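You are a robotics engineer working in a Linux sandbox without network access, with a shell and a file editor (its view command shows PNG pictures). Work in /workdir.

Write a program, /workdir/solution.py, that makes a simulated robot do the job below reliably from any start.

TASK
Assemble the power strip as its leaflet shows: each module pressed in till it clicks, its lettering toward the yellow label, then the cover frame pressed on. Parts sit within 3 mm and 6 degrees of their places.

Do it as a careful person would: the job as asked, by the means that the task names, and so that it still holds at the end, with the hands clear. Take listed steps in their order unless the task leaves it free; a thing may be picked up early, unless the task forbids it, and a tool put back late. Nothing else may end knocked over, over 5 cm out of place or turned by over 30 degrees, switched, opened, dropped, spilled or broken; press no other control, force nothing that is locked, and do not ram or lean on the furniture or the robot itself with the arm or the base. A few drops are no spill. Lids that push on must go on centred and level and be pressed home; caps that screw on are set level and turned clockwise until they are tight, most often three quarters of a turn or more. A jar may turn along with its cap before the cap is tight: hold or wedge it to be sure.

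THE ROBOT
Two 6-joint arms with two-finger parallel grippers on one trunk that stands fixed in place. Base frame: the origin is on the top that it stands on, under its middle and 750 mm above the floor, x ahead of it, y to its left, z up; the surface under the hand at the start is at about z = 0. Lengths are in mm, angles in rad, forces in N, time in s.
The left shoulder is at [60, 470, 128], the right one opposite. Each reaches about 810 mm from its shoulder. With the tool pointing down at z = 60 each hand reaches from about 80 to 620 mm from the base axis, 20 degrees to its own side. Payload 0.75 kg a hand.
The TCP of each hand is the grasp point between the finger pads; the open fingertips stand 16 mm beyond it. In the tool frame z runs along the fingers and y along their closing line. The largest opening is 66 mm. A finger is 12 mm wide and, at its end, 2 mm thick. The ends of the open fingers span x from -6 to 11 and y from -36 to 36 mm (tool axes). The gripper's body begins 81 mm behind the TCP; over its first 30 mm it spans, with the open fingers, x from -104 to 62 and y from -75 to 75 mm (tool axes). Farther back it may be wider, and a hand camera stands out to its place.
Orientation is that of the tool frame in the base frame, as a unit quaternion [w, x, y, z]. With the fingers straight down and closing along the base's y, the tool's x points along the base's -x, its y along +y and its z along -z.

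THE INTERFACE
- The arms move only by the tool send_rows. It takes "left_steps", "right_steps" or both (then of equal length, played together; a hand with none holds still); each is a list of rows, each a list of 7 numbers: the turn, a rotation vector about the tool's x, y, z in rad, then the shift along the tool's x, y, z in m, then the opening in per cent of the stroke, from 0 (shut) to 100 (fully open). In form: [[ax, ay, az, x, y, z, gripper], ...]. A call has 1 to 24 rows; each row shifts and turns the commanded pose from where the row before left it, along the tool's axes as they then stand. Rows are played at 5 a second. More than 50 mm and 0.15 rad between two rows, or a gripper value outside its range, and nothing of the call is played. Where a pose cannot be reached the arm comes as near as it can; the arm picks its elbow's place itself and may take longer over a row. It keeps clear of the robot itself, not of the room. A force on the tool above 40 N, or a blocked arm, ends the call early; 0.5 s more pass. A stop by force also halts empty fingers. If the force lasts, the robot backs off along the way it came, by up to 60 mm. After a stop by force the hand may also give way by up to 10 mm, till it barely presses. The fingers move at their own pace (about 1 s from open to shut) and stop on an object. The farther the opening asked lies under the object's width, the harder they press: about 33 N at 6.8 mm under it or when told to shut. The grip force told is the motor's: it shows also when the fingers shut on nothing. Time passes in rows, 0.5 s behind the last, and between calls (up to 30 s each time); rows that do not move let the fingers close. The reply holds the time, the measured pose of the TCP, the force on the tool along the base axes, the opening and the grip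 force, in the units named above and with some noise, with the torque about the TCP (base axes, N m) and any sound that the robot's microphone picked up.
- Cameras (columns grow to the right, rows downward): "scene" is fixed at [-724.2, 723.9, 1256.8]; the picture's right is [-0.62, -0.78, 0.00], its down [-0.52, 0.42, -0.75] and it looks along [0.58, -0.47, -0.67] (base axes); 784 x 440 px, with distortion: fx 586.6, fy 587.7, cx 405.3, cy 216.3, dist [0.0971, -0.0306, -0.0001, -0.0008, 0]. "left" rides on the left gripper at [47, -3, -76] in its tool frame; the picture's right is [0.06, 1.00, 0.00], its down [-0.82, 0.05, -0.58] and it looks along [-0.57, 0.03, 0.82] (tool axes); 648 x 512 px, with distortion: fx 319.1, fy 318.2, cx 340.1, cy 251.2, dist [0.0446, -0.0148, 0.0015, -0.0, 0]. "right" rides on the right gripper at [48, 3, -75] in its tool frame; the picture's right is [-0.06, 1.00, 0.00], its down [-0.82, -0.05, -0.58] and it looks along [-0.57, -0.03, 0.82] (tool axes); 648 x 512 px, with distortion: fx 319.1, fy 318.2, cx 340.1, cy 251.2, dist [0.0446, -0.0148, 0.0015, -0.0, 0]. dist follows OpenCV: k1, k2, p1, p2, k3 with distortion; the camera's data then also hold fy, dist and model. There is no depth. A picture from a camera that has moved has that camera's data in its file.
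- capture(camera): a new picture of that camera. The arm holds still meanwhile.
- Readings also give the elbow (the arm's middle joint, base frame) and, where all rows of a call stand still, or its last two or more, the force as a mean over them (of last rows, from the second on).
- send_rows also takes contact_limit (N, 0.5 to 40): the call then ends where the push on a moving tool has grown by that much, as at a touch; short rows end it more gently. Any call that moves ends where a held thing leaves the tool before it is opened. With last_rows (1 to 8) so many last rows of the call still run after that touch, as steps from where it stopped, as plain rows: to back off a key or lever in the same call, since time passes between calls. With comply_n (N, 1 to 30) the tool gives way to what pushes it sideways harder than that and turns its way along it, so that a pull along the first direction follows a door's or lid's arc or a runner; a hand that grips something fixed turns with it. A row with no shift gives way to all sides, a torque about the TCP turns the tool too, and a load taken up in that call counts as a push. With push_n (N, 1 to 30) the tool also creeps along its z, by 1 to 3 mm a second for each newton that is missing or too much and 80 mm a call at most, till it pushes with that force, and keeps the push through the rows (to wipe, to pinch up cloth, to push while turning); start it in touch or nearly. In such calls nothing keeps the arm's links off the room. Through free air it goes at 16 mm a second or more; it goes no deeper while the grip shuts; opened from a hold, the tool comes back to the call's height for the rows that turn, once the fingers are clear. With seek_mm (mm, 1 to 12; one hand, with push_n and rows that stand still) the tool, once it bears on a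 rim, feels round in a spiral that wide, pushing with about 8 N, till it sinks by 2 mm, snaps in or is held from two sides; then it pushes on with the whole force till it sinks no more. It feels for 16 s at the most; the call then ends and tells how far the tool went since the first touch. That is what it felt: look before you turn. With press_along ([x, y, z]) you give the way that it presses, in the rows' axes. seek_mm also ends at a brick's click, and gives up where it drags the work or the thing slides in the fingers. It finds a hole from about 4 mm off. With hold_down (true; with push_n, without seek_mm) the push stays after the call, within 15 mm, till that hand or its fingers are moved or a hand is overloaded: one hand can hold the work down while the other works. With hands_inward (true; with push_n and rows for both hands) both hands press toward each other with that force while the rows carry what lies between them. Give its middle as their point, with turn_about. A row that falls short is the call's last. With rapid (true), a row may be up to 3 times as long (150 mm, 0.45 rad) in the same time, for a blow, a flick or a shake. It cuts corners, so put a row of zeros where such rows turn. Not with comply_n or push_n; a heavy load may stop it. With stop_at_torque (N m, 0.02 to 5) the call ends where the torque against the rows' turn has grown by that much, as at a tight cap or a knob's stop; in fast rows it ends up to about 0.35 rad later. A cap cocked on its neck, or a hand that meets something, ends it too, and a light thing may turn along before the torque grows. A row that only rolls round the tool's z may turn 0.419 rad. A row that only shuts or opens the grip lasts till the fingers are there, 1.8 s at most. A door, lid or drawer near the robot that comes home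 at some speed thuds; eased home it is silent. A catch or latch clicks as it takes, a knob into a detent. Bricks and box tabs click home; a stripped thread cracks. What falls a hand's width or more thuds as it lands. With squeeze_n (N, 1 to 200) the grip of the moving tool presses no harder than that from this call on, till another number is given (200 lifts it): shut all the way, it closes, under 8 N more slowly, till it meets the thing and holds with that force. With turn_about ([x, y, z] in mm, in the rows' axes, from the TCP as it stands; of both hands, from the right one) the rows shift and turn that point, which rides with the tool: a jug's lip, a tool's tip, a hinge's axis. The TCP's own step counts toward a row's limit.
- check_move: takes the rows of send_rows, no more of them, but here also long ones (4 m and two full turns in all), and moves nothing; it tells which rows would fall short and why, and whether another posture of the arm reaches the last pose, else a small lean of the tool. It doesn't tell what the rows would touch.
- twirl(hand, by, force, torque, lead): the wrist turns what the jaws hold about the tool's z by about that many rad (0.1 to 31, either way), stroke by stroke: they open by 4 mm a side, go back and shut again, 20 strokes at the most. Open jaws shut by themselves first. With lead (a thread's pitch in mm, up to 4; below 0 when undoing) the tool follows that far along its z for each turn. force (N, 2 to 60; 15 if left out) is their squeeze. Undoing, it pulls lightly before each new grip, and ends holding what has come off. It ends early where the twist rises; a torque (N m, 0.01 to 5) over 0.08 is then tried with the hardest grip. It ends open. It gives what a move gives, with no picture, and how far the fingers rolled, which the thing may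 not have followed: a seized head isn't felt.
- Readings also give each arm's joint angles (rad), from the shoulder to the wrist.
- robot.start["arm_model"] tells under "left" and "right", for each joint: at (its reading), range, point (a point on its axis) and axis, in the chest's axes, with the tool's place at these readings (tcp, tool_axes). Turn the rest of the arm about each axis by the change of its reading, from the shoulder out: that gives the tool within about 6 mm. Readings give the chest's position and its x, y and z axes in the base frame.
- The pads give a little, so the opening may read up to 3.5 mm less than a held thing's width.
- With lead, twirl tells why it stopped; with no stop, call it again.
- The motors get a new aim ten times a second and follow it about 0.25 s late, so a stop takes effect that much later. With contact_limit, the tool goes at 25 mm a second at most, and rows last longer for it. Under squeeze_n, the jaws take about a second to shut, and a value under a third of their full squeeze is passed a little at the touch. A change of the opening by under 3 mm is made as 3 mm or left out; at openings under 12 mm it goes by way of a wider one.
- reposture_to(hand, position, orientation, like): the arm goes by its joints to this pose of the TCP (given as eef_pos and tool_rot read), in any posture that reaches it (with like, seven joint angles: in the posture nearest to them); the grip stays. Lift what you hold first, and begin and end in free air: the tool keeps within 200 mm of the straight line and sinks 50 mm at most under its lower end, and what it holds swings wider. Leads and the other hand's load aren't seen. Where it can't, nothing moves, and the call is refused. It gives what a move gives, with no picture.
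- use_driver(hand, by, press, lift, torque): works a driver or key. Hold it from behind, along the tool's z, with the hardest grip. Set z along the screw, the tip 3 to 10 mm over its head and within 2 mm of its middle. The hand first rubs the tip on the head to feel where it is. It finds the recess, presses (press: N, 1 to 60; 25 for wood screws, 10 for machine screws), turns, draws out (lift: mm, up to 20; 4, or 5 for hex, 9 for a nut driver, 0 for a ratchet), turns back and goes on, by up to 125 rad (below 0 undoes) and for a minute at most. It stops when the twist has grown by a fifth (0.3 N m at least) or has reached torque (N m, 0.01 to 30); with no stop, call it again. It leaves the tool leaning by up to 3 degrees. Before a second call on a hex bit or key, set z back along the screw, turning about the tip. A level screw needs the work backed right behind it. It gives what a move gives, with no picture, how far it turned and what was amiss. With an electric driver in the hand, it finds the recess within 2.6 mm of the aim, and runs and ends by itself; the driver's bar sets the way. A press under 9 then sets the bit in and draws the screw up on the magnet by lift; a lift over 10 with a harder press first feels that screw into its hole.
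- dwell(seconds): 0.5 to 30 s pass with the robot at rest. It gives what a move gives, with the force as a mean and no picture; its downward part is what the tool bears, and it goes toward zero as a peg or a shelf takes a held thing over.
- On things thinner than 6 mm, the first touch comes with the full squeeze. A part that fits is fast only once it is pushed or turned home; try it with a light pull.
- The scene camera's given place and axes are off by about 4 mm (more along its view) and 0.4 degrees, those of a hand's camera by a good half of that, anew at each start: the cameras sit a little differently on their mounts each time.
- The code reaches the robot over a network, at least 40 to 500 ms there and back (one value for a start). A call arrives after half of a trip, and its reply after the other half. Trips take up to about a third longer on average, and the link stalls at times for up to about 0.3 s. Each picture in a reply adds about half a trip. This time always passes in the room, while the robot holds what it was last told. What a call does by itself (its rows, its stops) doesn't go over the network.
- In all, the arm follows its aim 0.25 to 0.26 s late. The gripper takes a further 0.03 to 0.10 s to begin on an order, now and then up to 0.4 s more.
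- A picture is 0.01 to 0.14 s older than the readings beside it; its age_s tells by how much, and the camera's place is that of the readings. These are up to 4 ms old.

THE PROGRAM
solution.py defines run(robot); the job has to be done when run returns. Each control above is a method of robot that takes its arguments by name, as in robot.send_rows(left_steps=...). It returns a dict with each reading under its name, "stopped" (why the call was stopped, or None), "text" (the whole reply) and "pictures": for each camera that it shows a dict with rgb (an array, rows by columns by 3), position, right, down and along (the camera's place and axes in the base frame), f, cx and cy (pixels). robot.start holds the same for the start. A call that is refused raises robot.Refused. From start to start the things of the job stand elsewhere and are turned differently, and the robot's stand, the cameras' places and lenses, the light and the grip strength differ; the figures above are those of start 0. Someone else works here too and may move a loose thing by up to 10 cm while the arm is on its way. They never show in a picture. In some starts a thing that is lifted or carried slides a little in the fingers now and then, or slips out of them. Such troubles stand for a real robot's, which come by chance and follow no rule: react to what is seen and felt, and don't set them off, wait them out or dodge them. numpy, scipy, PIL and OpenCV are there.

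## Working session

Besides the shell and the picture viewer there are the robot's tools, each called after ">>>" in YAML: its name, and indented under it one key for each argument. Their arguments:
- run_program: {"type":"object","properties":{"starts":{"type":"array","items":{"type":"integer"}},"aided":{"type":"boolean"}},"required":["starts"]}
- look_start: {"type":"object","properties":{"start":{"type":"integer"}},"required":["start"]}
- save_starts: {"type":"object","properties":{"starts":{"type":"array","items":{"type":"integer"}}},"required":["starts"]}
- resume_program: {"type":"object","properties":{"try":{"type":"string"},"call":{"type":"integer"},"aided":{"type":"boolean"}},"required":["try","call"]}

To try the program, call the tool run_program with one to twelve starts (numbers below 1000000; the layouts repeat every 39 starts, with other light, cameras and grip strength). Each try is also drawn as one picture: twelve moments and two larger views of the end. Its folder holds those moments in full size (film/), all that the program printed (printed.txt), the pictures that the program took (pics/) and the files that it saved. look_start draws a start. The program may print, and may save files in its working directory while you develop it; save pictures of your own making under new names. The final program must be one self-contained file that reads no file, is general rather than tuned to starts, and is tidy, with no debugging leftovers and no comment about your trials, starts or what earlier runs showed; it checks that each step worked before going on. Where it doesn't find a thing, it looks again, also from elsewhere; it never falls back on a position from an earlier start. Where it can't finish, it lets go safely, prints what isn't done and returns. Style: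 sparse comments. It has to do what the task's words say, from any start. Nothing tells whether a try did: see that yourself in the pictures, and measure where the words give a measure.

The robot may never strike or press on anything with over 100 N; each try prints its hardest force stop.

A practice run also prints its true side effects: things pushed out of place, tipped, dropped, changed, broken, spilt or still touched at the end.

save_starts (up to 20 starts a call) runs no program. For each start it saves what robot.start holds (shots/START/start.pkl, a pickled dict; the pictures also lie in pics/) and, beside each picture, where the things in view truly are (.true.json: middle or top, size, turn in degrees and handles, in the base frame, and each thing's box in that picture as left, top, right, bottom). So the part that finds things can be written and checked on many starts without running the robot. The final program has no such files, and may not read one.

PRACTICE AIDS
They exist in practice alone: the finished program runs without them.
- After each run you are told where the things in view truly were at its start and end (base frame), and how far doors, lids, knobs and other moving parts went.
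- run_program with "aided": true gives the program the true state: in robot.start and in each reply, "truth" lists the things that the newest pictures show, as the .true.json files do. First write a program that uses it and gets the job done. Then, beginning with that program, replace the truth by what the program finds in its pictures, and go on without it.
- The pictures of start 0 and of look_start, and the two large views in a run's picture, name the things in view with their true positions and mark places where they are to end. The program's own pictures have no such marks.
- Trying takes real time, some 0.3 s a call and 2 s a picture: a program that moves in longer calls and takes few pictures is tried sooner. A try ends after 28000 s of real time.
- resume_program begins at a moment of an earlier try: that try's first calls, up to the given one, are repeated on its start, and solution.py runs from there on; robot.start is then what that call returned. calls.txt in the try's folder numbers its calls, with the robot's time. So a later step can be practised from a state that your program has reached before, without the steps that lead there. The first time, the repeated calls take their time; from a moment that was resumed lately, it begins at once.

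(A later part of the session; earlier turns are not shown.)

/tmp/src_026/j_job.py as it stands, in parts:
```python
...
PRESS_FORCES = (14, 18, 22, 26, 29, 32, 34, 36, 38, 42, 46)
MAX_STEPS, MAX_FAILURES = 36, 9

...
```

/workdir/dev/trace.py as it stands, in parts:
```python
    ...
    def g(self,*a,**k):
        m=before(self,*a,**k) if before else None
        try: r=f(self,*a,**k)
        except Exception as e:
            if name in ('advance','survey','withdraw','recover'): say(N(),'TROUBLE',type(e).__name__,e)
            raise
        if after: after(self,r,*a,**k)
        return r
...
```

```bash
cd /workdir; cat src/i_plan.py
```

```text
HOVER = 42.0
MAX_TILT = 57
WAYS_UP = [EYE, turn('x', 180)] + [turn(axis, degrees) for axis in 'xy' for degrees in (90, -90)]


def grasp_set(kind):
    """Tool poses in the part's frame."""
    if kind == 'cover':
        tips = [shift(x, 0, -3) @ turn('y', 180 + tilt) for x in range(-60, 61, 20) for tilt in (0, -12, 12, -25, 25)]
        # A grasp on a divider needs no room beside the frame, and can turn it over.
        tips += [shift(x, y, z) @ turn('z', 90) @ turn('y', 180 + tilt)
                 for x in (-25, 21) for y, z, tilt in ((0, -3, 0), (-12, 0, 45), (12, 0, -45))]
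        tips = [way @ tip for way in WAYS_UP[:2] for tip in tips]
    else:
        tips = [across @ turn('y', quarter + tilt) @ shift(0, 0, -4) for across in (EYE, turn('z', 90), turn('x', 90))
                for quarter in range(0, 360, 90) for tilt in (0, 12, 25, 38, 45, 52, 65, 78)]
    return np.array([tip @ turn('z', side) @ shift(*-TIP) for side in (0, 180) for tip in tips])


def on_divider(kind, grasp):
    return kind == 'cover' and bool(abs(grasp[0, 1]) > 0.7)


def grip_width(kind, grasp):
    return DIVIDER if on_divider(kind, grasp) else SIZE[kind][int(np.argmax(abs(grasp[:3, 1])))]


def open_gap(kind, grasp):
    return min(grip_width(kind, grasp) + 18, STROKE)


def bite(part):
    """How far the fingertips reach onto the held part."""
    grasp = inv(part.offset)
    back = -grasp[:3, 2]
    return ((np.array(part.size) / 2 - np.sign(back) * apply(grasp, TIP)) / np.maximum(abs(back), 1e-3)).min()


def tilt_of(tools):
    return np.degrees(np.arccos(np.clip(-tools[..., 2, 2], -1, 1)))


def effort(arm, tools):
    """A cost for working at these tool poses; infinite where they or the way down to them are out of reach."""
    low, high = arm.posture(tools), arm.posture(raised(tools, HOVER))
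    reached = arm.allows(low) & arm.allows(high) & (abs(low - high).max(-1) < 1)
    straightness = np.maximum([1.0, 0.7] - np.minimum(low, high)[..., [2, 4]], 0)
    cost = (tilt_of(tools) / 45) ** 2 + straightness ** 2 @ [2, 5] + 0.02 * abs(low[..., 5])
    for q in arm.trouble:
        difference = (tools - arm.linkage.forward(q + arm.offsets))[..., :3, :]
        cost += 2.5 * np.exp(-(difference ** 2).sum(-2) @ [2.5, 2.5, 2.5, 80 ** -2])
    return np.where(reached, cost, np.inf)


def crowding(arm, tools, spheres, solids, lengthwise=False):
    """A cost for the hand's nearness to things on the way down, or along its own length, to these tool poses."""
    way = [raised(tools, z) for z in (0, HOVER / 2, HOVER)] + [tools @ shift(0, 0, -HOVER)] * lengthwise
    way = arm.posture(np.array(way))
    room = np.min([clearance(arm, q, spheres, solids, -np.inf) for q in way], 0)
    clear = (room > 2) & (clearance(arm, way[0], spheres, []) > 1.5) & arm.allows(way[-1])
    return np.where(clear, np.maximum(1 - room / 14, 0) ** 2 * 1.5, np.inf)


def free_places(world, part):
    """Resting poses on bare table, with room around them."""
    solids = world.solids(part)
    spots = np.array([(x, y, 10.0) for x in range(90, 400, 20) for y in range(-360, 361, 20)])
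    room = np.min([solid.distance(spots) for solid in solids], 0)
    bare = cv2.erode(world.bare, np.ones((25, 25), np.uint8))
    cell = np.rint((spots[:, :2] - [PLAN_X[0, 0], PLAN_Y[0, 0]]) / CELL).astype(int)
    room[(bare[cell[:, 0], cell[:, 1]] < 0) & (np.min([abs(spots[:, 1]) - 240, spots[:, 0] - 190], 0) > 0)] = 0
    room = np.minimum(room, 90) - 0.02 * abs(spots[:, 1])
    chosen = []
    while room.max() > 38 and len(chosen) < 30:
        chosen.append(spots[room.argmax()])
        room[np.linalg.norm(spots - chosen[-1], axis=1) < 65] = 0
    ways = WAYS_UP[:4] if part.kind == 'cover' else WAYS_UP
    places = [resting(part.kind, shift(*spot) @ turn('z', yaw) @ way)
              for spot in chosen for way in ways for yaw in range(0, 360, 15 if part.kind == 'cover' else 30)]
    if part.kind == 'cover':
        rim = load_spheres(EYE, part.size)[:, :3]
        places = [T for T in places if min(solid.distance(apply(T, rim)).min() for solid in solids) > 12]
    return places


def plan_move(world, part, goal, detours=False):
    """The cheapest chain of picks and puts that takes the part to the goal.

    Gives its cost and its first step: the arm, the grasp, and where to put the part (None for the goal).
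    """
    grasps, solids, held = grasp_set(part.kind), world.solids(part), part.carrier in world.arms
    if held:
        grasps = np.concatenate([[inv(part.offset) @ shift(0, 0, -2.5)], grasps])
    places = np.array([part.pose, goal] + (free_places(world, part) if detours else []))
    upward = places[:, 2, :3]
    usable = (upward @ grasps[:, :3, 2].T < -np.cos(np.radians(MAX_TILT))) & (abs(upward @ grasps[:, :3, 1].T) < 0.6)
    usable[1] &= abs(grasps[:, 1, 1]) > 0.9
    p, g = np.nonzero(usable)
    cost = np.full((len(places), 2, len(grasps)), np.inf)
    for a, arm in enumerate(world.arms):
        cost[p, a, g] = effort(arm, places[p] @ grasps[g])
    cost[1] *= 2.5
    cost[2:] += np.where(places[2:, 2, 3] > 15, 1.0, 0)[:, None, None]
    # The camera should look along the housing, and see the part's face.
    ahead = goal @ grasps @ shift(-70, 0, 0)
    cost[1] += abs(apply(inv(world.housing.pose), ahead[:, :3, 3])[:, 0]) / 400
    cost[1] += (grasps @ world.arms[0].mount)[:, 2, 3] < 55
    if part.kind == 'cover':
        cost += abs(grasps[:, 0, 3] + grasps[:, 0, :3] @ TIP) / 60 + abs(grasps[:, 0, 1])
    if held:
        cost[0] = np.inf
        cost[0, world.arms.index(part.carrier), 0] = 0
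        cost[1, :, 0] += 0 if part.faced else np.inf
    gaps = np.array([open_gap(part.kind, grasp) for grasp in grasps])
    checked, best = {0} if held else set(), (np.inf, None)
    while True:
        togo = np.where(np.arange(len(places)) == 1, 0, np.inf)
        for _ in range(5):
            holding = (cost + togo[:, None, None]).min(0)
            togo = np.minimum(togo, (cost + holding).min((1, 2)) + 2)
        if not np.isfinite(togo[0]):
            break
        chain, steps = [0], []
        while chain[-1] != 1 and len(chain) < 7:
            a, g = np.unravel_index((cost[chain[-1]] + holding).argmin(), holding.shape)
            chain.append(int((cost[:, a, g] + togo).argmin()))
            steps.append((world.arms[a], grasps[g], None if chain[-1] == 1 else places[chain[-1]]))
        if checked.issuperset(chain):
            best = togo[0], steps[0]
            break
        for p in set(chain) - checked:
            checked.add(p)
            for (a, arm), gap in itertools.product(enumerate(world.arms), set(gaps)):
                g = np.flatnonzero(np.isfinite(cost[p, a]) & (gaps == gap))
                if len(g):
                    inside = on_divider(part.kind, grasps[g[0]])
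                    cost[p, a, g] += crowding(arm, places[p] @ grasps[g], hand_spheres(gap), solids, inside)
    return best if detours or best[0] < 5 else plan_move(world, part, goal, True)


def pressing_spot(part, bay, attempt):
    """In the housing's frame, as low as when home: the part's middle, then its higher side or the cover's ends."""
    half = np.array(part.size) / 2
    if bay is None:
        aside = [(0, -70, 70)[attempt], 0]
    else:
        aside = np.clip(-100 * part.offset[:2, 2], 8 - half[:2], half[:2] - 8) * (attempt > 0)
    return shift(*apply(part.offset, half * UP)[:2] + aside, seat(bay)[2, 3] + half[2])


def plan_press(world, spot, gap):
    """The arm and tool pose for pressing on a spot of the housing's, the fingers across it if they are open."""
    solids, options = world.solids(world.housing, *world.fitted()), []
    tools = np.array([spot @ pointing_down(0, 0, 0, yaw, tilt) @ shift(*-TIP)
                      for yaw in range(0, 360, 180 if gap else 15) for tilt in (0, -12, 12, -25, 25)])
    for arm in world.arms:
        cost = 3 * effort(arm, tools) + 0.1 * abs(arm.posture(tools) - arm.q).sum(1)
        reached = np.isfinite(cost)
        if reached.any():
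            cost[reached] += crowding(arm, tools[reached], hand_spheres(gap), solids)
        options.append((cost.min(), arm, tools[cost.argmin()]))
    cost, arm, tool = min(options, key=lambda option: option[0])
    if not np.isfinite(cost):
        raise Failed('no hand can press there')
    return arm, tool


def plan_look(world, target, facing=None, avoid=(), distances=(170, 240)):
    """The arm and tool pose for a clear look at a point, from the side that facing points to if given."""
    solids, spheres, options = world.solids(), hand_spheres(STROKE), []
    boxes = [Solid(where, size) for where, size in world.hiding(EYE, None)] + robot_solids(world.arms)
    boxes = [box for box in boxes if box.distance(target) > 1]
    for arm in [arm for arm in world.arms if not world.load(arm)]:
        tools = []
        for yaw, tilt, off_axis, far in itertools.product(range(0, 360, 15), (-20, 0, 20), (12, 38), distances):
            T = pointing_down(0, 0, 0, yaw, tilt)
            sight = turn('y', -off_axis)[:3, 2] * far
            tools.append(shift(*target - apply(T, arm.mount[:3, 3] + sight)) @ T)
        tools = np.array(tools)
        q, eyes = arm.posture(tools), (tools @ arm.mount)[:, :3, 3]
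        far = np.linalg.norm(eyes - target, axis=1)
        back = (eyes - target) / far[:, None]
        cost = far / 200 + 0.15 * abs(q - arm.q).sum(1) - 3 * back @ (UP if facing is None else facing)
        for eye in avoid:
            cost += 3 * np.exp(-(np.linalg.norm(eyes - eye, axis=1) / 90) ** 2)
        sights = target + back[:, None] * np.linspace(22, 170, 20)[:, None]
        good = arm.allows(q) & (back[:, 2] > 0.55) & (np.min([box.distance(sights).min(1) for box in boxes], 0) > 5)
        good[good] = clearance(arm, q[good], spheres, solids) > 18
        options += [(c, arm, T) for c, T in zip(cost[good], tools[good])]
    return min(options, key=lambda option: option[0])[1:] if options else None
```

```bash
cd /workdir; sed -i 's/^MAX_STEPS, MAX_FAILURES = 36, 9/MAX_STEPS, MAX_FAILURES = 48, 12/' src/j_job.py; ./build.sh; awk 'length>120' solution.py | wc -l; grep -n "open(\|truth\|pickle\|print(" solution.py; python -m pyflakes solution.py 2>/dev/null; cp -r src /tmp/src_027; cp solution.py backup/solution_027.py; md5sum solution.py
```

```text
1926 solution.py
0
1919:        print('The power strip is assembled.')
1922:        print(f'Gave up: {error}. Not done: {", ".join(names)}.')
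1926:        print(f'The hands are not clear: {error}.')
3bbb9fffe2fe69ac4cb448c106ae7657  solution.py
```

>>> run_program:
  starts: [200,201,202,203,204,205,206,207,208,209,210,211]

```text
start 200: the program ran to its end; ended at 573 s after 347 calls; force stops 0; side effects: none; picture: runs/027_start200/film.png
truly, at the start (base frame, mm): strip housing middle [202.0, 23.0, 15.0], turned 69.0 degrees; white socket module middle [300.0, 366.0, 13.0], turned 0.0 degrees; white socket module middle [142.0, -256.0, 13.0], turned -78.0 degrees; orange charger module middle [-26.0, -175.0, 13.0], turned -172.0 degrees; white socket module middle [141.0, 254.0, 13.0], turned 39.0 degrees; blue data module middle [232.0, -161.0, 11.0], turned 140.0 degrees; blue data module middle [249.0, 237.0, 11.0], turned 39.0 degrees; cover frame middle [322.0, 2.0, 6.0], turned -90.0 degrees; power strip leaflet middle [479.0, 122.0, 133.0], turned -86.0 degrees; tea towel middle [396.0, 515.0, 3.0], its own corners [[270.0, 615.0, 1.0], [269.0, 609.0, 3.0], [277.0, 610.0, 4.0], [280.0, 613.0, 7.0]], 26% lying open
truly, at the end (base frame, mm): strip housing middle [202.0, 23.0, 15.0], turned 69.0 degrees; white socket module middle [184.0, -22.0, 29.0], turned 69.0 degrees; white socket module middle [168.0, -65.0, 29.0], turned 69.0 degrees; orange charger module middle [201.0, 21.0, 29.0], turned 69.0 degrees; white socket module middle [217.0, 64.0, 29.0], turned 69.0 degrees; blue data module middle [239.0, 120.0, 30.0], turned 69.0 degrees; blue data module middle [230.0, 97.0, 29.0], turned 69.0 degrees; cover frame middle [202.0, 23.0, 36.0], turned 69.0 degrees; tea towel middle [396.0, 515.0, 3.0], its own corners [[270.0, 615.0, 1.0], [269.0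, 609.0, 3.0], [277.0, 610.0, 4.0], [280.0, 613.0, 7.0]], 26% lying open; power strip leaflet middle [479.0, 122.0, 133.0], turned -86.0 degrees
The power strip is assembled.

start 201: the program ran to its end; ended at 715 s after 391 calls; force stops 1, the hardest at 40 N; side effects: none; picture: runs/027_start201/film.png
truly, at the start (base frame, mm): strip housing middle [200.0, 53.0, 15.0], turned 118.0 degrees; white socket module middle [58.0, 177.0, 13.0], turned 118.0 degrees; white socket module middle [244.0, -217.0, 13.0], turned 116.0 degrees; orange charger module middle [128.0, -117.0, 13.0], turned 164.0 degrees; white socket module middle [235.0, 223.0, 13.0], turned -77.0 degrees; blue data module middle [410.0, -255.0, 11.0], turned -168.0 degrees; blue data module middle [305.0, 260.0, 11.0], turned -130.0 degrees; cover frame middle [364.0, 49.0, 6.0], turned 90.0 degrees; power strip leaflet middle [529.0, 200.0, 133.0], turned -90.0 degrees; tea towel middle [446.0, 565.0, 3.0], its own corners [[319.0, 665.0, 1.0], [319.0, 659.0, 3.0], [327.0, 660.0, 4.0], [330.0, 663.0, 7.0]], 26% lying open
truly, at the end (base frame, mm): strip housing middle [200.0, 53.0, 15.0], turned 118.0 degrees; white socket module middle [223.0, 11.0, 29.0], turned 119.0 degrees; white socket module middle [245.0, -30.0, 29.0], turned 118.0 degrees; orange charger module middle [201.0, 51.0, 29.0], turned 118.0 degrees; white socket module middle [179.0, 91.0, 29.0], turned 119.0 degrees; blue data module middle [150.0, 145.0, 29.0], turned 118.0 degrees; blue data module middle [162.0, 123.0, 29.0], turned 118.0 degrees; cover frame middle [200.0, 53.0, 36.0], turned 119.0 degrees; power strip leaflet middle [529.0, 200.0, 133.0], turned -90.0 degrees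; tea towel middle [446.0, 565.0, 3.0], its own corners [[319.0, 665.0, 1.0], [319.0, 659.0, 3.0], [327.0, 660.0, 4.0], [330.0, 663.0, 7.0]], 26% lying open
The power strip is assembled.

start 202: the program ran to its end; ended at 563 s after 351 calls; force stops 0; side effects: none; picture: runs/027_start202/film.png
truly, at the start (base frame, mm): strip housing middle [113.0, 175.0, 15.0], turned -100.0 degrees; white socket module middle [214.0, 262.0, 13.0], turned 1.0 degrees; white socket module middle [214.0, 55.0, 13.0], turned 24.0 degrees; orange charger module middle [303.0, -175.0, 13.0], turned -23.0 degrees; white socket module middle [219.0, 175.0, 13.0], turned 104.0 degrees; blue data module middle [298.0, -260.0, 11.0], turned 152.0 degrees; blue data module middle [196.0, -63.0, 11.0], turned 108.0 degrees; cover frame middle [320.0, 20.0, 6.0], turned -90.0 degrees; power strip leaflet middle [466.0, 151.0, 133.0], turned -90.0 degrees; tea towel middle [396.0, 515.0, 3.0], its own corners [[269.0, 615.0, 1.0], [269.0, 609.0, 3.0], [277.0, 610.0, 4.0], [280.0, 613.0, 7.0]], 26% lying open; pinched used paper cup middle [729.0, -307.0, 46.0], turned -90.0 degrees
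truly, at the end (base frame, mm): strip housing middle [113.0, 175.0, 15.0], turned -100.0 degrees; white socket module middle [129.0, 267.0, 30.0], turned -100.0 degrees; white socket module middle [122.0, 222.0, 29.0], turned -100.0 degrees; orange charger module middle [114.0, 177.0, 29.0], turned -100.0 degrees; white socket module middle [106.0, 131.0, 29.0], turned -100.0 degrees; blue data module middle [100.0, 96.0, 29.0], turned -100.0 degrees; blue data module middle [96.0, 72.0, 29.0], turned -100.0 degrees; cover frame middle [113.0, 175.0, 36.0], turned -100.0 degrees; tea towel middle [396.0, 515.0, 3.0], its own corners [[269.0, 615.0, 1.0], [269.0, 609.0, 3.0], [277.0, 610.0, 4.0], [280.0, 613.0, 7.0]], 26% lying open; power strip leaflet middle [466.0, 151.0, 133.0], turned -90.0 degrees
The power strip is assembled.

start 203: the program ran to its end; ended at 592 s after 378 calls; force stops 0; side effects: none; picture: runs/027_start203/film.png
truly, at the start (base frame, mm): strip housing middle [231.0, -97.0, 15.0], turned -86.0 degrees; white socket module middle [119.0, -171.0, 13.0], turned 8.0 degrees; white socket module middle [120.0, -9.0, 13.0], turned -40.0 degrees; orange charger module middle [316.0, -321.0, 13.0], turned 176.0 degrees; white socket module middle [253.0, 145.0, 13.0], turned 179.0 degrees; blue data module middle [178.0, -323.0, 11.0], turned 1.0 degrees; blue data module middle [164.0, 146.0, 11.0], turned -150.0 degrees; cover frame middle [320.0, -80.0, 6.0], turned -90.0 degrees; power strip leaflet middle [467.0, 66.0, 133.0], turned -90.0 degrees; tea towel middle [396.0, 415.0, 3.0], its own corners [[270.0, 515.0, 1.0], [269.0, 509.0, 3.0], [277.0, 510.0, 4.0], [280.0, 513.0, 7.0]], 26% lying open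; used paper cup middle [716.0, -176.0, 46.0], turned -111.0 degrees
truly, at the end (base frame, mm): strip housing middle [231.0, -97.0, 15.0], turned -86.0 degrees; white socket module middle [228.0, -49.0, 29.0], turned -86.0 degrees; white socket module middle [234.0, -141.0, 29.0], turned -86.0 degrees; orange charger module middle [231.0, -95.0, 29.0], turned -86.0 degrees; white socket module middle [224.0, -3.0, 29.0], turned -86.0 degrees; blue data module middle [239.0, -201.0, 29.0], turned -86.0 degrees; blue data module middle [237.0, -176.0, 29.0], turned -86.0 degrees; cover frame middle [231.0, -97.0, 36.0], turned -86.0 degrees; tea towel middle [396.0, 415.0, 3.0], its own corners [[270.0, 515.0, 1.0], [269.0, 509.0, 3.0], [277.0, 510.0, 4.0], [280.0, 513.0, 7.0]], 26% lying open
The power strip is assembled.

start 204: the program ran to its end; ended at 678 s after 418 calls; force stops 0; side effects: none; picture: runs/027_start204/film.png
truly, at the start (base frame, mm): strip housing middle [176.0, -21.0, 15.0], turned -84.0 degrees; white socket module middle [79.0, -166.0, 13.0], turned -115.0 degrees; white socket module middle [163.0, -220.0, 13.0], turned 36.0 degrees; orange charger module middle [273.0, -229.0, 13.0], turned -41.0 degrees; white socket module middle [161.0, 231.0, 13.0], turned 138.0 degrees; blue data module middle [100.0, -330.0, 11.0], turned -62.0 degrees; blue data module middle [56.0, 83.0, 11.0], turned 37.0 degrees; cover frame middle [269.0, 123.0, 6.0], turned -93.0 degrees; power strip leaflet middle [431.0, 103.0, 133.0], turned -87.0 degrees; used paper cup middle [666.0, -76.0, 46.0], turned -111.0 degrees; used paper cup middle [669.0, -186.0, 46.0], turned -90.0 degrees; tea towel middle [346.0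, 515.0, 3.0], its own corners [[220.0, 615.0, 1.0], [219.0, 609.0, 3.0], [227.0, 610.0, 4.0], [230.0, 613.0, 7.0]], 26% lying open; pinched used paper cup middle [679.0, -307.0, 46.0], turned -90.0 degrees
truly, at the end (base frame, mm): strip housing middle [176.0, -21.0, 15.0], turned -84.0 degrees; white socket module middle [180.0, -65.0, 29.0], turned -84.0 degrees; white socket module middle [171.0, 26.0, 29.0], turned -84.0 degrees; orange charger module middle [175.0, -19.0, 29.0], turned -84.0 degrees; white socket module middle [166.0, 72.0, 29.0], turned -84.0 degrees; blue data module middle [184.0, -100.0, 29.0], turned -84.0 degrees; blue data module middle [186.0, -125.0, 29.0], turned -84.0 degrees; cover frame middle [176.0, -21.0, 36.0], turned -84.0 degrees; tea towel middle [346.0, 515.0, 3.0], its own corners [[220.0, 615.0, 1.0], [219.0, 609.0, 3.0], [227.0, 610.0, 4.0], [230.0, 613.0, 7.0]], 26% lying open; power strip leaflet middle [431.0, 103.0, 133.0], turned -87.0 degrees
The power strip is assembled.

start 205: the program ran to its end; ended at 695 s after 376 calls; force stops 0; side effects: none; picture: runs/027_start205/film.png
truly, at the start (base frame, mm): strip housing middle [144.0, -42.0, 15.0], turned 81.0 degrees; white socket module middle [130.0, 150.0, 13.0], turned -134.0 degrees; white socket module middle [102.0, -328.0, 13.0], turned 69.0 degrees; orange charger module middle [483.0, -224.0, 13.0], turned 4.0 degrees; white socket module middle [272.0, 202.0, 13.0], turned 57.0 degrees; blue data module middle [281.0, -290.0, 11.0], turned -35.0 degrees; blue data module middle [201.0, 165.0, 11.0], turned 169.0 degrees; cover frame middle [291.0, -46.0, 6.0], turned -97.0 degrees; power strip leaflet middle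 [529.0, 100.0, 133.0], turned -90.0 degrees; tea towel middle [446.0, 465.0, 3.0], its own corners [[320.0, 565.0, 1.0], [319.0, 559.0, 3.0], [327.0, 560.0, 4.0], [330.0, 563.0, 7.0]], 26% lying open
truly, at the end (base frame, mm): strip housing middle [144.0, -42.0, 15.0], turned 81.0 degrees; white socket module middle [130.0, -135.0, 30.0], turned 81.0 degrees; white socket module middle [150.0, 1.0, 29.0], turned 81.0 degrees; orange charger module middle [143.0, -44.0, 29.0], turned 82.0 degrees; white socket module middle [136.0, -90.0, 29.0], turned 81.0 degrees; blue data module middle [159.0, 61.0, 29.0], turned 81.0 degrees; blue data module middle [156.0, 36.0, 29.0], turned 81.0 degrees; cover frame middle [144.0, -42.0, 36.0], turned 81.0 degrees
The power strip is assembled.

start 206: the program ran to its end; ended at 662 s after 394 calls; force stops 0; side effects: none; picture: runs/027_start206/film.png
truly, at the start (base frame, mm): strip housing middle [163.0, -233.0, 15.0], turned 170.0 degrees; white socket module middle [193.0, 143.0, 13.0], turned 130.0 degrees; white socket module middle [266.0, -344.0, 13.0], turned -104.0 degrees; orange charger module middle [130.0, -45.0, 13.0], turned 4.0 degrees; white socket module middle [290.0, 276.0, 13.0], turned -134.0 degrees; blue data module middle [450.0, -275.0, 11.0], turned -180.0 degrees; blue data module middle [355.0, 191.0, 11.0], turned 105.0 degrees; cover frame middle [280.0, 5.0, 6.0], turned -89.0 degrees; power strip leaflet middle [529.0, 76.0, 133.0], turned -87.0 degrees
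truly, at the end (base frame, mm): strip housing middle [163.0, -233.0, 15.0], turned 170.0 degrees; white socket module middle [210.0, -241.0, 29.0], turned 170.0 degrees; white socket module middle [255.0, -250.0, 29.0], turned 170.0 degrees; orange charger module middle [165.0, -233.0, 29.0], turned 169.0 degrees; white socket module middle [119.0, -225.0, 29.0], turned 169.0 degrees; blue data module middle [85.0, -218.0, 29.0], turned 170.0 degrees; blue data module middle [60.0, -214.0, 29.0], turned 170.0 degrees; cover frame middle [163.0, -233.0, 36.0], turned 170.0 degrees; tea towel middle [446.0, 465.0, 3.0], its own corners [[320.0, 565.0, 1.0], [319.0, 559.0, 3.0], [327.0, 560.0, 4.0], [330.0, 563.0, 7.0]], 26% lying open
The power strip is assembled.

start 207: the program ran to its end; ended at 637 s after 344 calls; force stops 0; side effects: none; picture: runs/027_start207/film.png
truly, at the start (base frame, mm): strip housing middle [272.0, -32.0, 15.0], turned -79.0 degrees; white socket module middle [85.0, -69.0, 13.0], turned -5.0 degrees; white socket module middle [175.0, -334.0, 13.0], turned -103.0 degrees; orange charger module middle [174.0, -264.0, 13.0], turned 56.0 degrees; white socket module middle [97.0, 27.0, 13.0], turned 174.0 degrees; blue data module middle [457.0, -284.0, 11.0], turned -93.0 degrees; blue data module middle [145.0, -125.0, 11.0], turned -98.0 degrees; cover frame middle [379.0, -108.0, 6.0], turned -90.0 degrees; tea towel middle [446.0, 415.0, 3.0], its own corners [[319.0, 515.0, 1.0], [319.0, 509.0, 3.0], [327.0, 510.0, 4.0], [330.0, 513.0, 7.0]], 26% lying open
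truly, at the end (base frame, mm): strip housing middle [272.0, -32.0, 15.0], turned -79.0 degrees; white socket module middle [254.0, 61.0, 29.0], turned -79.0 degrees; white socket module middle [263.0, 15.0, 29.0], turned -79.0 degrees; orange charger module middle [272.0, -30.0, 29.0], turned -79.0 degrees; white socket module middle [281.0, -75.0, 29.0], turned -79.0 degrees; blue data module middle [292.0, -134.0, 29.0], turned -79.0 degrees; blue data module middle [287.0, -110.0, 29.0], turned -79.0 degrees; cover frame middle [272.0, -32.0, 36.0], turned -79.0 degrees; tea towel middle [446.0, 415.0, 3.0], its own corners [[319.0, 515.0, 1.0], [319.0, 509.0, 3.0], [327.0, 510.0, 4.0], [330.0, 513.0, 7.0]], 26% lying open
The power strip is assembled.

start 208: the program ran to its end; ended at 728 s after 386 calls; force stops 0; side effects: none; picture: runs/027_start208/film.png
truly, at the start (base frame, mm): strip housing middle [200.0, -48.0, 15.0], turned 54.0 degrees; white socket module middle [349.0, 333.0, 13.0], turned -172.0 degrees; white socket module middle [326.0, -215.0, 13.0], turned -6.0 degrees; orange charger module middle [411.0, -320.0, 13.0], turned 30.0 degrees; white socket module middle [266.0, 243.0, 13.0], turned -176.0 degrees; blue data module middle [209.0, -235.0, 11.0], turned 129.0 degrees; blue data module middle [111.0, 155.0, 11.0], turned 121.0 degrees; cover frame middle [356.0, -13.0, 6.0], turned -90.0 degrees; power strip leaflet middle [523.0, 66.0, 133.0], turned -92.0 degrees; tea towel middle [446.0, 465.0, 3.0], its own corners [[320.0, 565.0, 1.0], [319.0, 559.0, 3.0], [327.0, 560.0, 4.0], [330.0, 563.0, 7.0]], 26% lying open
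truly, at the end (base frame, mm): strip housing middle [200.0, -47.0, 15.0], turned 54.0 degrees; white socket module middle [226.0, -12.0, 29.0], turned 54.0 degrees; white socket module middle [146.0, -124.0, 29.0], turned 54.0 degrees; orange charger module middle [199.0, -49.0, 29.0], turned 54.0 degrees; white socket module middle [172.0, -87.0, 29.0], turned 54.0 degrees; blue data module middle [261.0, 37.0, 29.0], turned 54.0 degrees; blue data module middle [246.0, 17.0, 29.0], turned 54.0 degrees; cover frame middle [200.0, -47.0, 36.0], turned 55.0 degrees; tea towel middle [446.0, 465.0, 3.0], its own corners [[320.0, 565.0, 1.0], [319.0, 559.0, 3.0], [327.0, 560.0, 4.0], [330.0, 563.0, 7.0]], 26% lying open
The power strip is assembled.

start 209: the program ran to its end; ended at 627 s after 388 calls; force stops 0; side effects: none; picture: runs/027_start209/film.png
truly, at the start (base frame, mm): strip housing middle [169.0, -44.0, 15.0], turned 109.0 degrees; white socket module middle [332.0, 200.0, 13.0], turned -66.0 degrees; white socket module middle [258.0, -419.0, 13.0], turned -168.0 degrees; orange charger module middle [433.0, -309.0, 13.0], turned -2.0 degrees; white socket module middle [226.0, 352.0, 13.0], turned 145.0 degrees; blue data module middle [409.0, -240.0, 11.0], turned 29.0 degrees; blue data module middle [232.0, 154.0, 11.0], turned 111.0 degrees; cover frame middle [351.0, -70.0, 6.0], turned -88.0 degrees; power strip leaflet middle [520.0, 90.0, 133.0], turned -89.0 degrees; used paper cup middle [769.0, -236.0, 46.0], turned -90.0 degrees; used paper cup middle [766.0, -126.0, 46.0], turned -111.0 degrees
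truly, at the end (base frame, mm): strip housing middle [169.0, -44.0, 15.0], turned 109.0 degrees; white socket module middle [154.0, -3.0, 29.0], turned 110.0 degrees; white socket module middle [200.0, -133.0, 29.0], turned 109.0 degrees; orange charger module middle [170.0, -46.0, 29.0], turned 109.0 degrees; white socket module middle [185.0, -90.0, 29.0], turned 109.0 degrees; blue data module middle [135.0, 54.0, 29.0], turned 109.0 degrees; blue data module middle [143.0, 31.0, 29.0], turned 109.0 degrees; cover frame middle [169.0, -44.0, 36.0], turned 109.0 degrees; tea towel middle [446.0, 465.0, 3.0], its own corners [[320.0, 565.0, 1.0], [319.0, 559.0, 3.0], [327.0, 560.0, 4.0], [330.0, 563.0, 7.0]], 26% lying open
The power strip is assembled.

start 210: the program ran to its end; ended at 497 s after 313 calls; force stops 0; side effects: none; picture: runs/027_start210/film.png
truly, at the start (base frame, mm): strip housing middle [190.0, -166.0, 15.0], turned -75.0 degrees; white socket module middle [222.0, 86.0, 13.0], turned 12.0 degrees; white socket module middle [222.0, -437.0, 13.0], turned -142.0 degrees; orange charger module middle [364.0, -295.0, 13.0], turned -149.0 degrees; white socket module middle [153.0, 126.0, 13.0], turned -105.0 degrees; blue data module middle [33.0, -86.0, 11.0], turned 118.0 degrees; blue data module middle [214.0, 165.0, 11.0], turned -6.0 degrees; cover frame middle [334.0, -79.0, 6.0], turned -91.0 degrees; tea towel middle [396.0, 415.0, 3.0], its own corners [[270.0, 515.0, 1.0], [269.0, 509.0, 3.0], [277.0, 510.0, 4.0], [280.0, 513.0, 7.0]], 26% lying open; pinched used paper cup middle [729.0, -407.0, 46.0], turned -90.0 degrees; used paper cup middle [719.0, -286.0, 46.0], turned -90.0 degrees; used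 paper cup middle [716.0, -176.0, 46.0], turned -111.0 degrees
truly, at the end (base frame, mm): strip housing middle [190.0, -165.0, 15.0], turned -75.0 degrees; white socket module middle [166.0, -75.0, 29.0], turned -75.0 degrees; white socket module middle [178.0, -119.0, 29.0], turned -75.0 degrees; orange charger module middle [189.0, -164.0, 29.0], turned -75.0 degrees; white socket module middle [201.0, -208.0, 29.0], turned -75.0 degrees; blue data module middle [210.0, -242.0, 29.0], turned -75.0 degrees; blue data module middle [216.0, -267.0, 29.0], turned -75.0 degrees; cover frame middle [190.0, -165.0, 36.0], turned -75.0 degrees; tea towel middle [396.0, 415.0, 3.0], its own corners [[270.0, 515.0, 1.0], [269.0, 509.0, 3.0], [277.0, 510.0, 4.0], [280.0, 513.0, 7.0]], 26% lying open
The power strip is assembled.

start 211: the program ran to its end; ended at 602 s after 388 calls; force stops 0; side effects: none; picture: runs/027_start211/film.png
truly, at the start (base frame, mm): strip housing middle [278.0, -26.0, 15.0], turned -90.0 degrees; white socket module middle [276.0, 293.0, 13.0], turned -13.0 degrees; white socket module middle [92.0, 2.0, 13.0], turned -103.0 degrees; orange charger module middle [306.0, -224.0, 13.0], turned -124.0 degrees; white socket module middle [179.0, -73.0, 13.0], turned -56.0 degrees; blue data module middle [450.0, -269.0, 11.0], turned 124.0 degrees; blue data module middle [303.0, 156.0, 11.0], turned -18.0 degrees; cover frame middle [370.0, -30.0, 6.0], turned -90.0 degrees; power strip leaflet middle [532.0, 86.0, 133.0], turned -88.0 degrees; tea towel middle [446.0, 465.0, 3.0], its own corners [[320.0, 565.0, 1.0], [319.0, 559.0, 3.0], [327.0, 560.0, 4.0], [330.0, 563.0, 7.0]], 26% lying open
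truly, at the end (base frame, mm): strip housing middle [278.0, -26.0, 15.0], turned -90.0 degrees; white socket module middle [279.0, 68.0, 29.0], turned -90.0 degrees; white socket module middle [278.0, -70.0, 29.0], turned -90.0 degrees; orange charger module middle [278.0, -24.0, 29.0], turned -90.0 degrees; white socket module middle [278.0, 22.0, 29.0], turned -91.0 degrees; blue data module middle [277.0, -105.0, 29.0], turned -90.0 degrees; blue data module middle [277.0, -130.0, 29.0], turned -90.0 degrees; cover frame middle [278.0, -26.0, 36.0], turned -91.0 degrees; tea towel middle [446.0, 465.0, 3.0], its own corners [[320.0, 565.0, 1.0], [319.0, 559.0, 3.0], [327.0, 560.0, 4.0], [330.0, 563.0, 7.0]], 26% lying open
The power strip is assembled.
```

```bash
cd /workdir; ls runs/027_start200; head -20 runs/027_start200/calls.txt | cut -c1-220; for d in runs/027_start*; do echo "$d snap=$(grep -c snap $d/calls.txt) thud=$(grep -ci thud $d/calls.txt) left=$(grep -ci 'left the' $d/calls.txt) stop=$(grep -ci 'stop' $d/calls.txt)"; done
```

```text
calls.txt
film
film.png
pics
printed.txt
solution.py
1 1.2 s send_rows
2 3.2 s send_rows
3 4.5 s send_rows
4 7.7 s send_rows
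5 8.7 s send_rows
6 11.9 s send_rows
7 12.0 s capture
8 15.1 s send_rows
9 15.2 s capture
10 18.7 s send_rows
11 18.8 s capture
12 21.9 s send_rows
13 21.9 s capture
14 27.4 s send_rows
15 28.2 s send_rows
16 28.3 s capture
17 29.4 s send_rows
18 32.6 s send_rows
19 32.7 s capture
20 35.8 s send_rows
runs/027_start200 snap=0 thud=0 left=0 stop=0
runs/027_start201 snap=0 thud=0 left=0 stop=0
runs/027_start202 snap=0 thud=0 left=0 stop=0
runs/027_start203 snap=0 thud=0 left=0 stop=0
runs/027_start204 snap=0 thud=0 left=0 stop=0
runs/027_start205 snap=0 thud=0 left=0 stop=0
runs/027_start206 snap=0 thud=0 left=0 stop=0
runs/027_start207 snap=0 thud=0 left=0 stop=0
runs/027_start208 snap=0 thud=0 left=0 stop=0
runs/027_start209 snap=0 thud=0 left=0 stop=0
runs/027_start210 snap=0 thud=0 left=0 stop=0
runs/027_start211 snap=0 thud=0 left=0 stop=0
```

View /workdir/runs/027_start201/film.png

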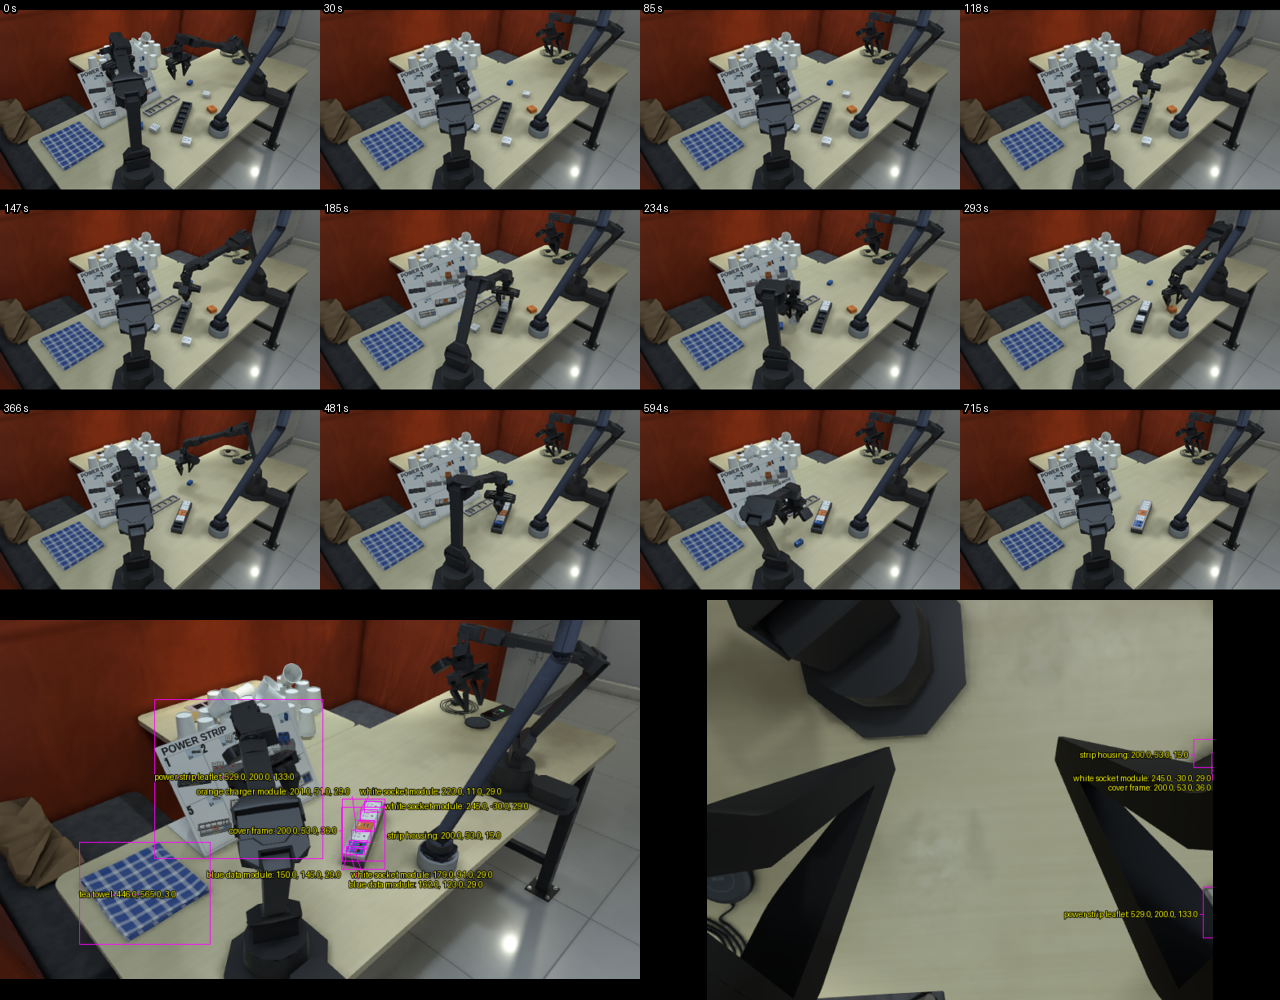

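```bash
cd /workdir; ls runs/027_start200/pics | tail -4; cat > dev/lastpics.py <<'E'
import sys,glob,cv2,numpy as np
run=sys.argv[1]; ims=[]
for d in sorted(glob.glob(f'runs/{run}_start*')):
    f=sorted(g for g in glob.glob(d+'/pics/*') if g.endswith(('.png','.jpg')) and 'scene' not in g)[-1]
    im=cv2.imread(f); im=cv2.resize(im[20:440,60:620],None,fx=0.9,fy=0.9,interpolation=cv2.INTER_AREA)
    cv2.putText(im,d.split('start')[1]+' '+f.split('/')[-1],(5,18),0,0.6,(0,255,255),2); ims.append(im)
while len(ims)%3: ims.append(ims[0]*0)
cv2.imwrite('v/last.png',np.vstack([np.hstack(ims[i:i+3]) for i in range(0,len(ims),3)]))
E
python dev/lastpics.py 027
```

```text
364_right.json
364_right.png
370_right.json
370_right.png
```

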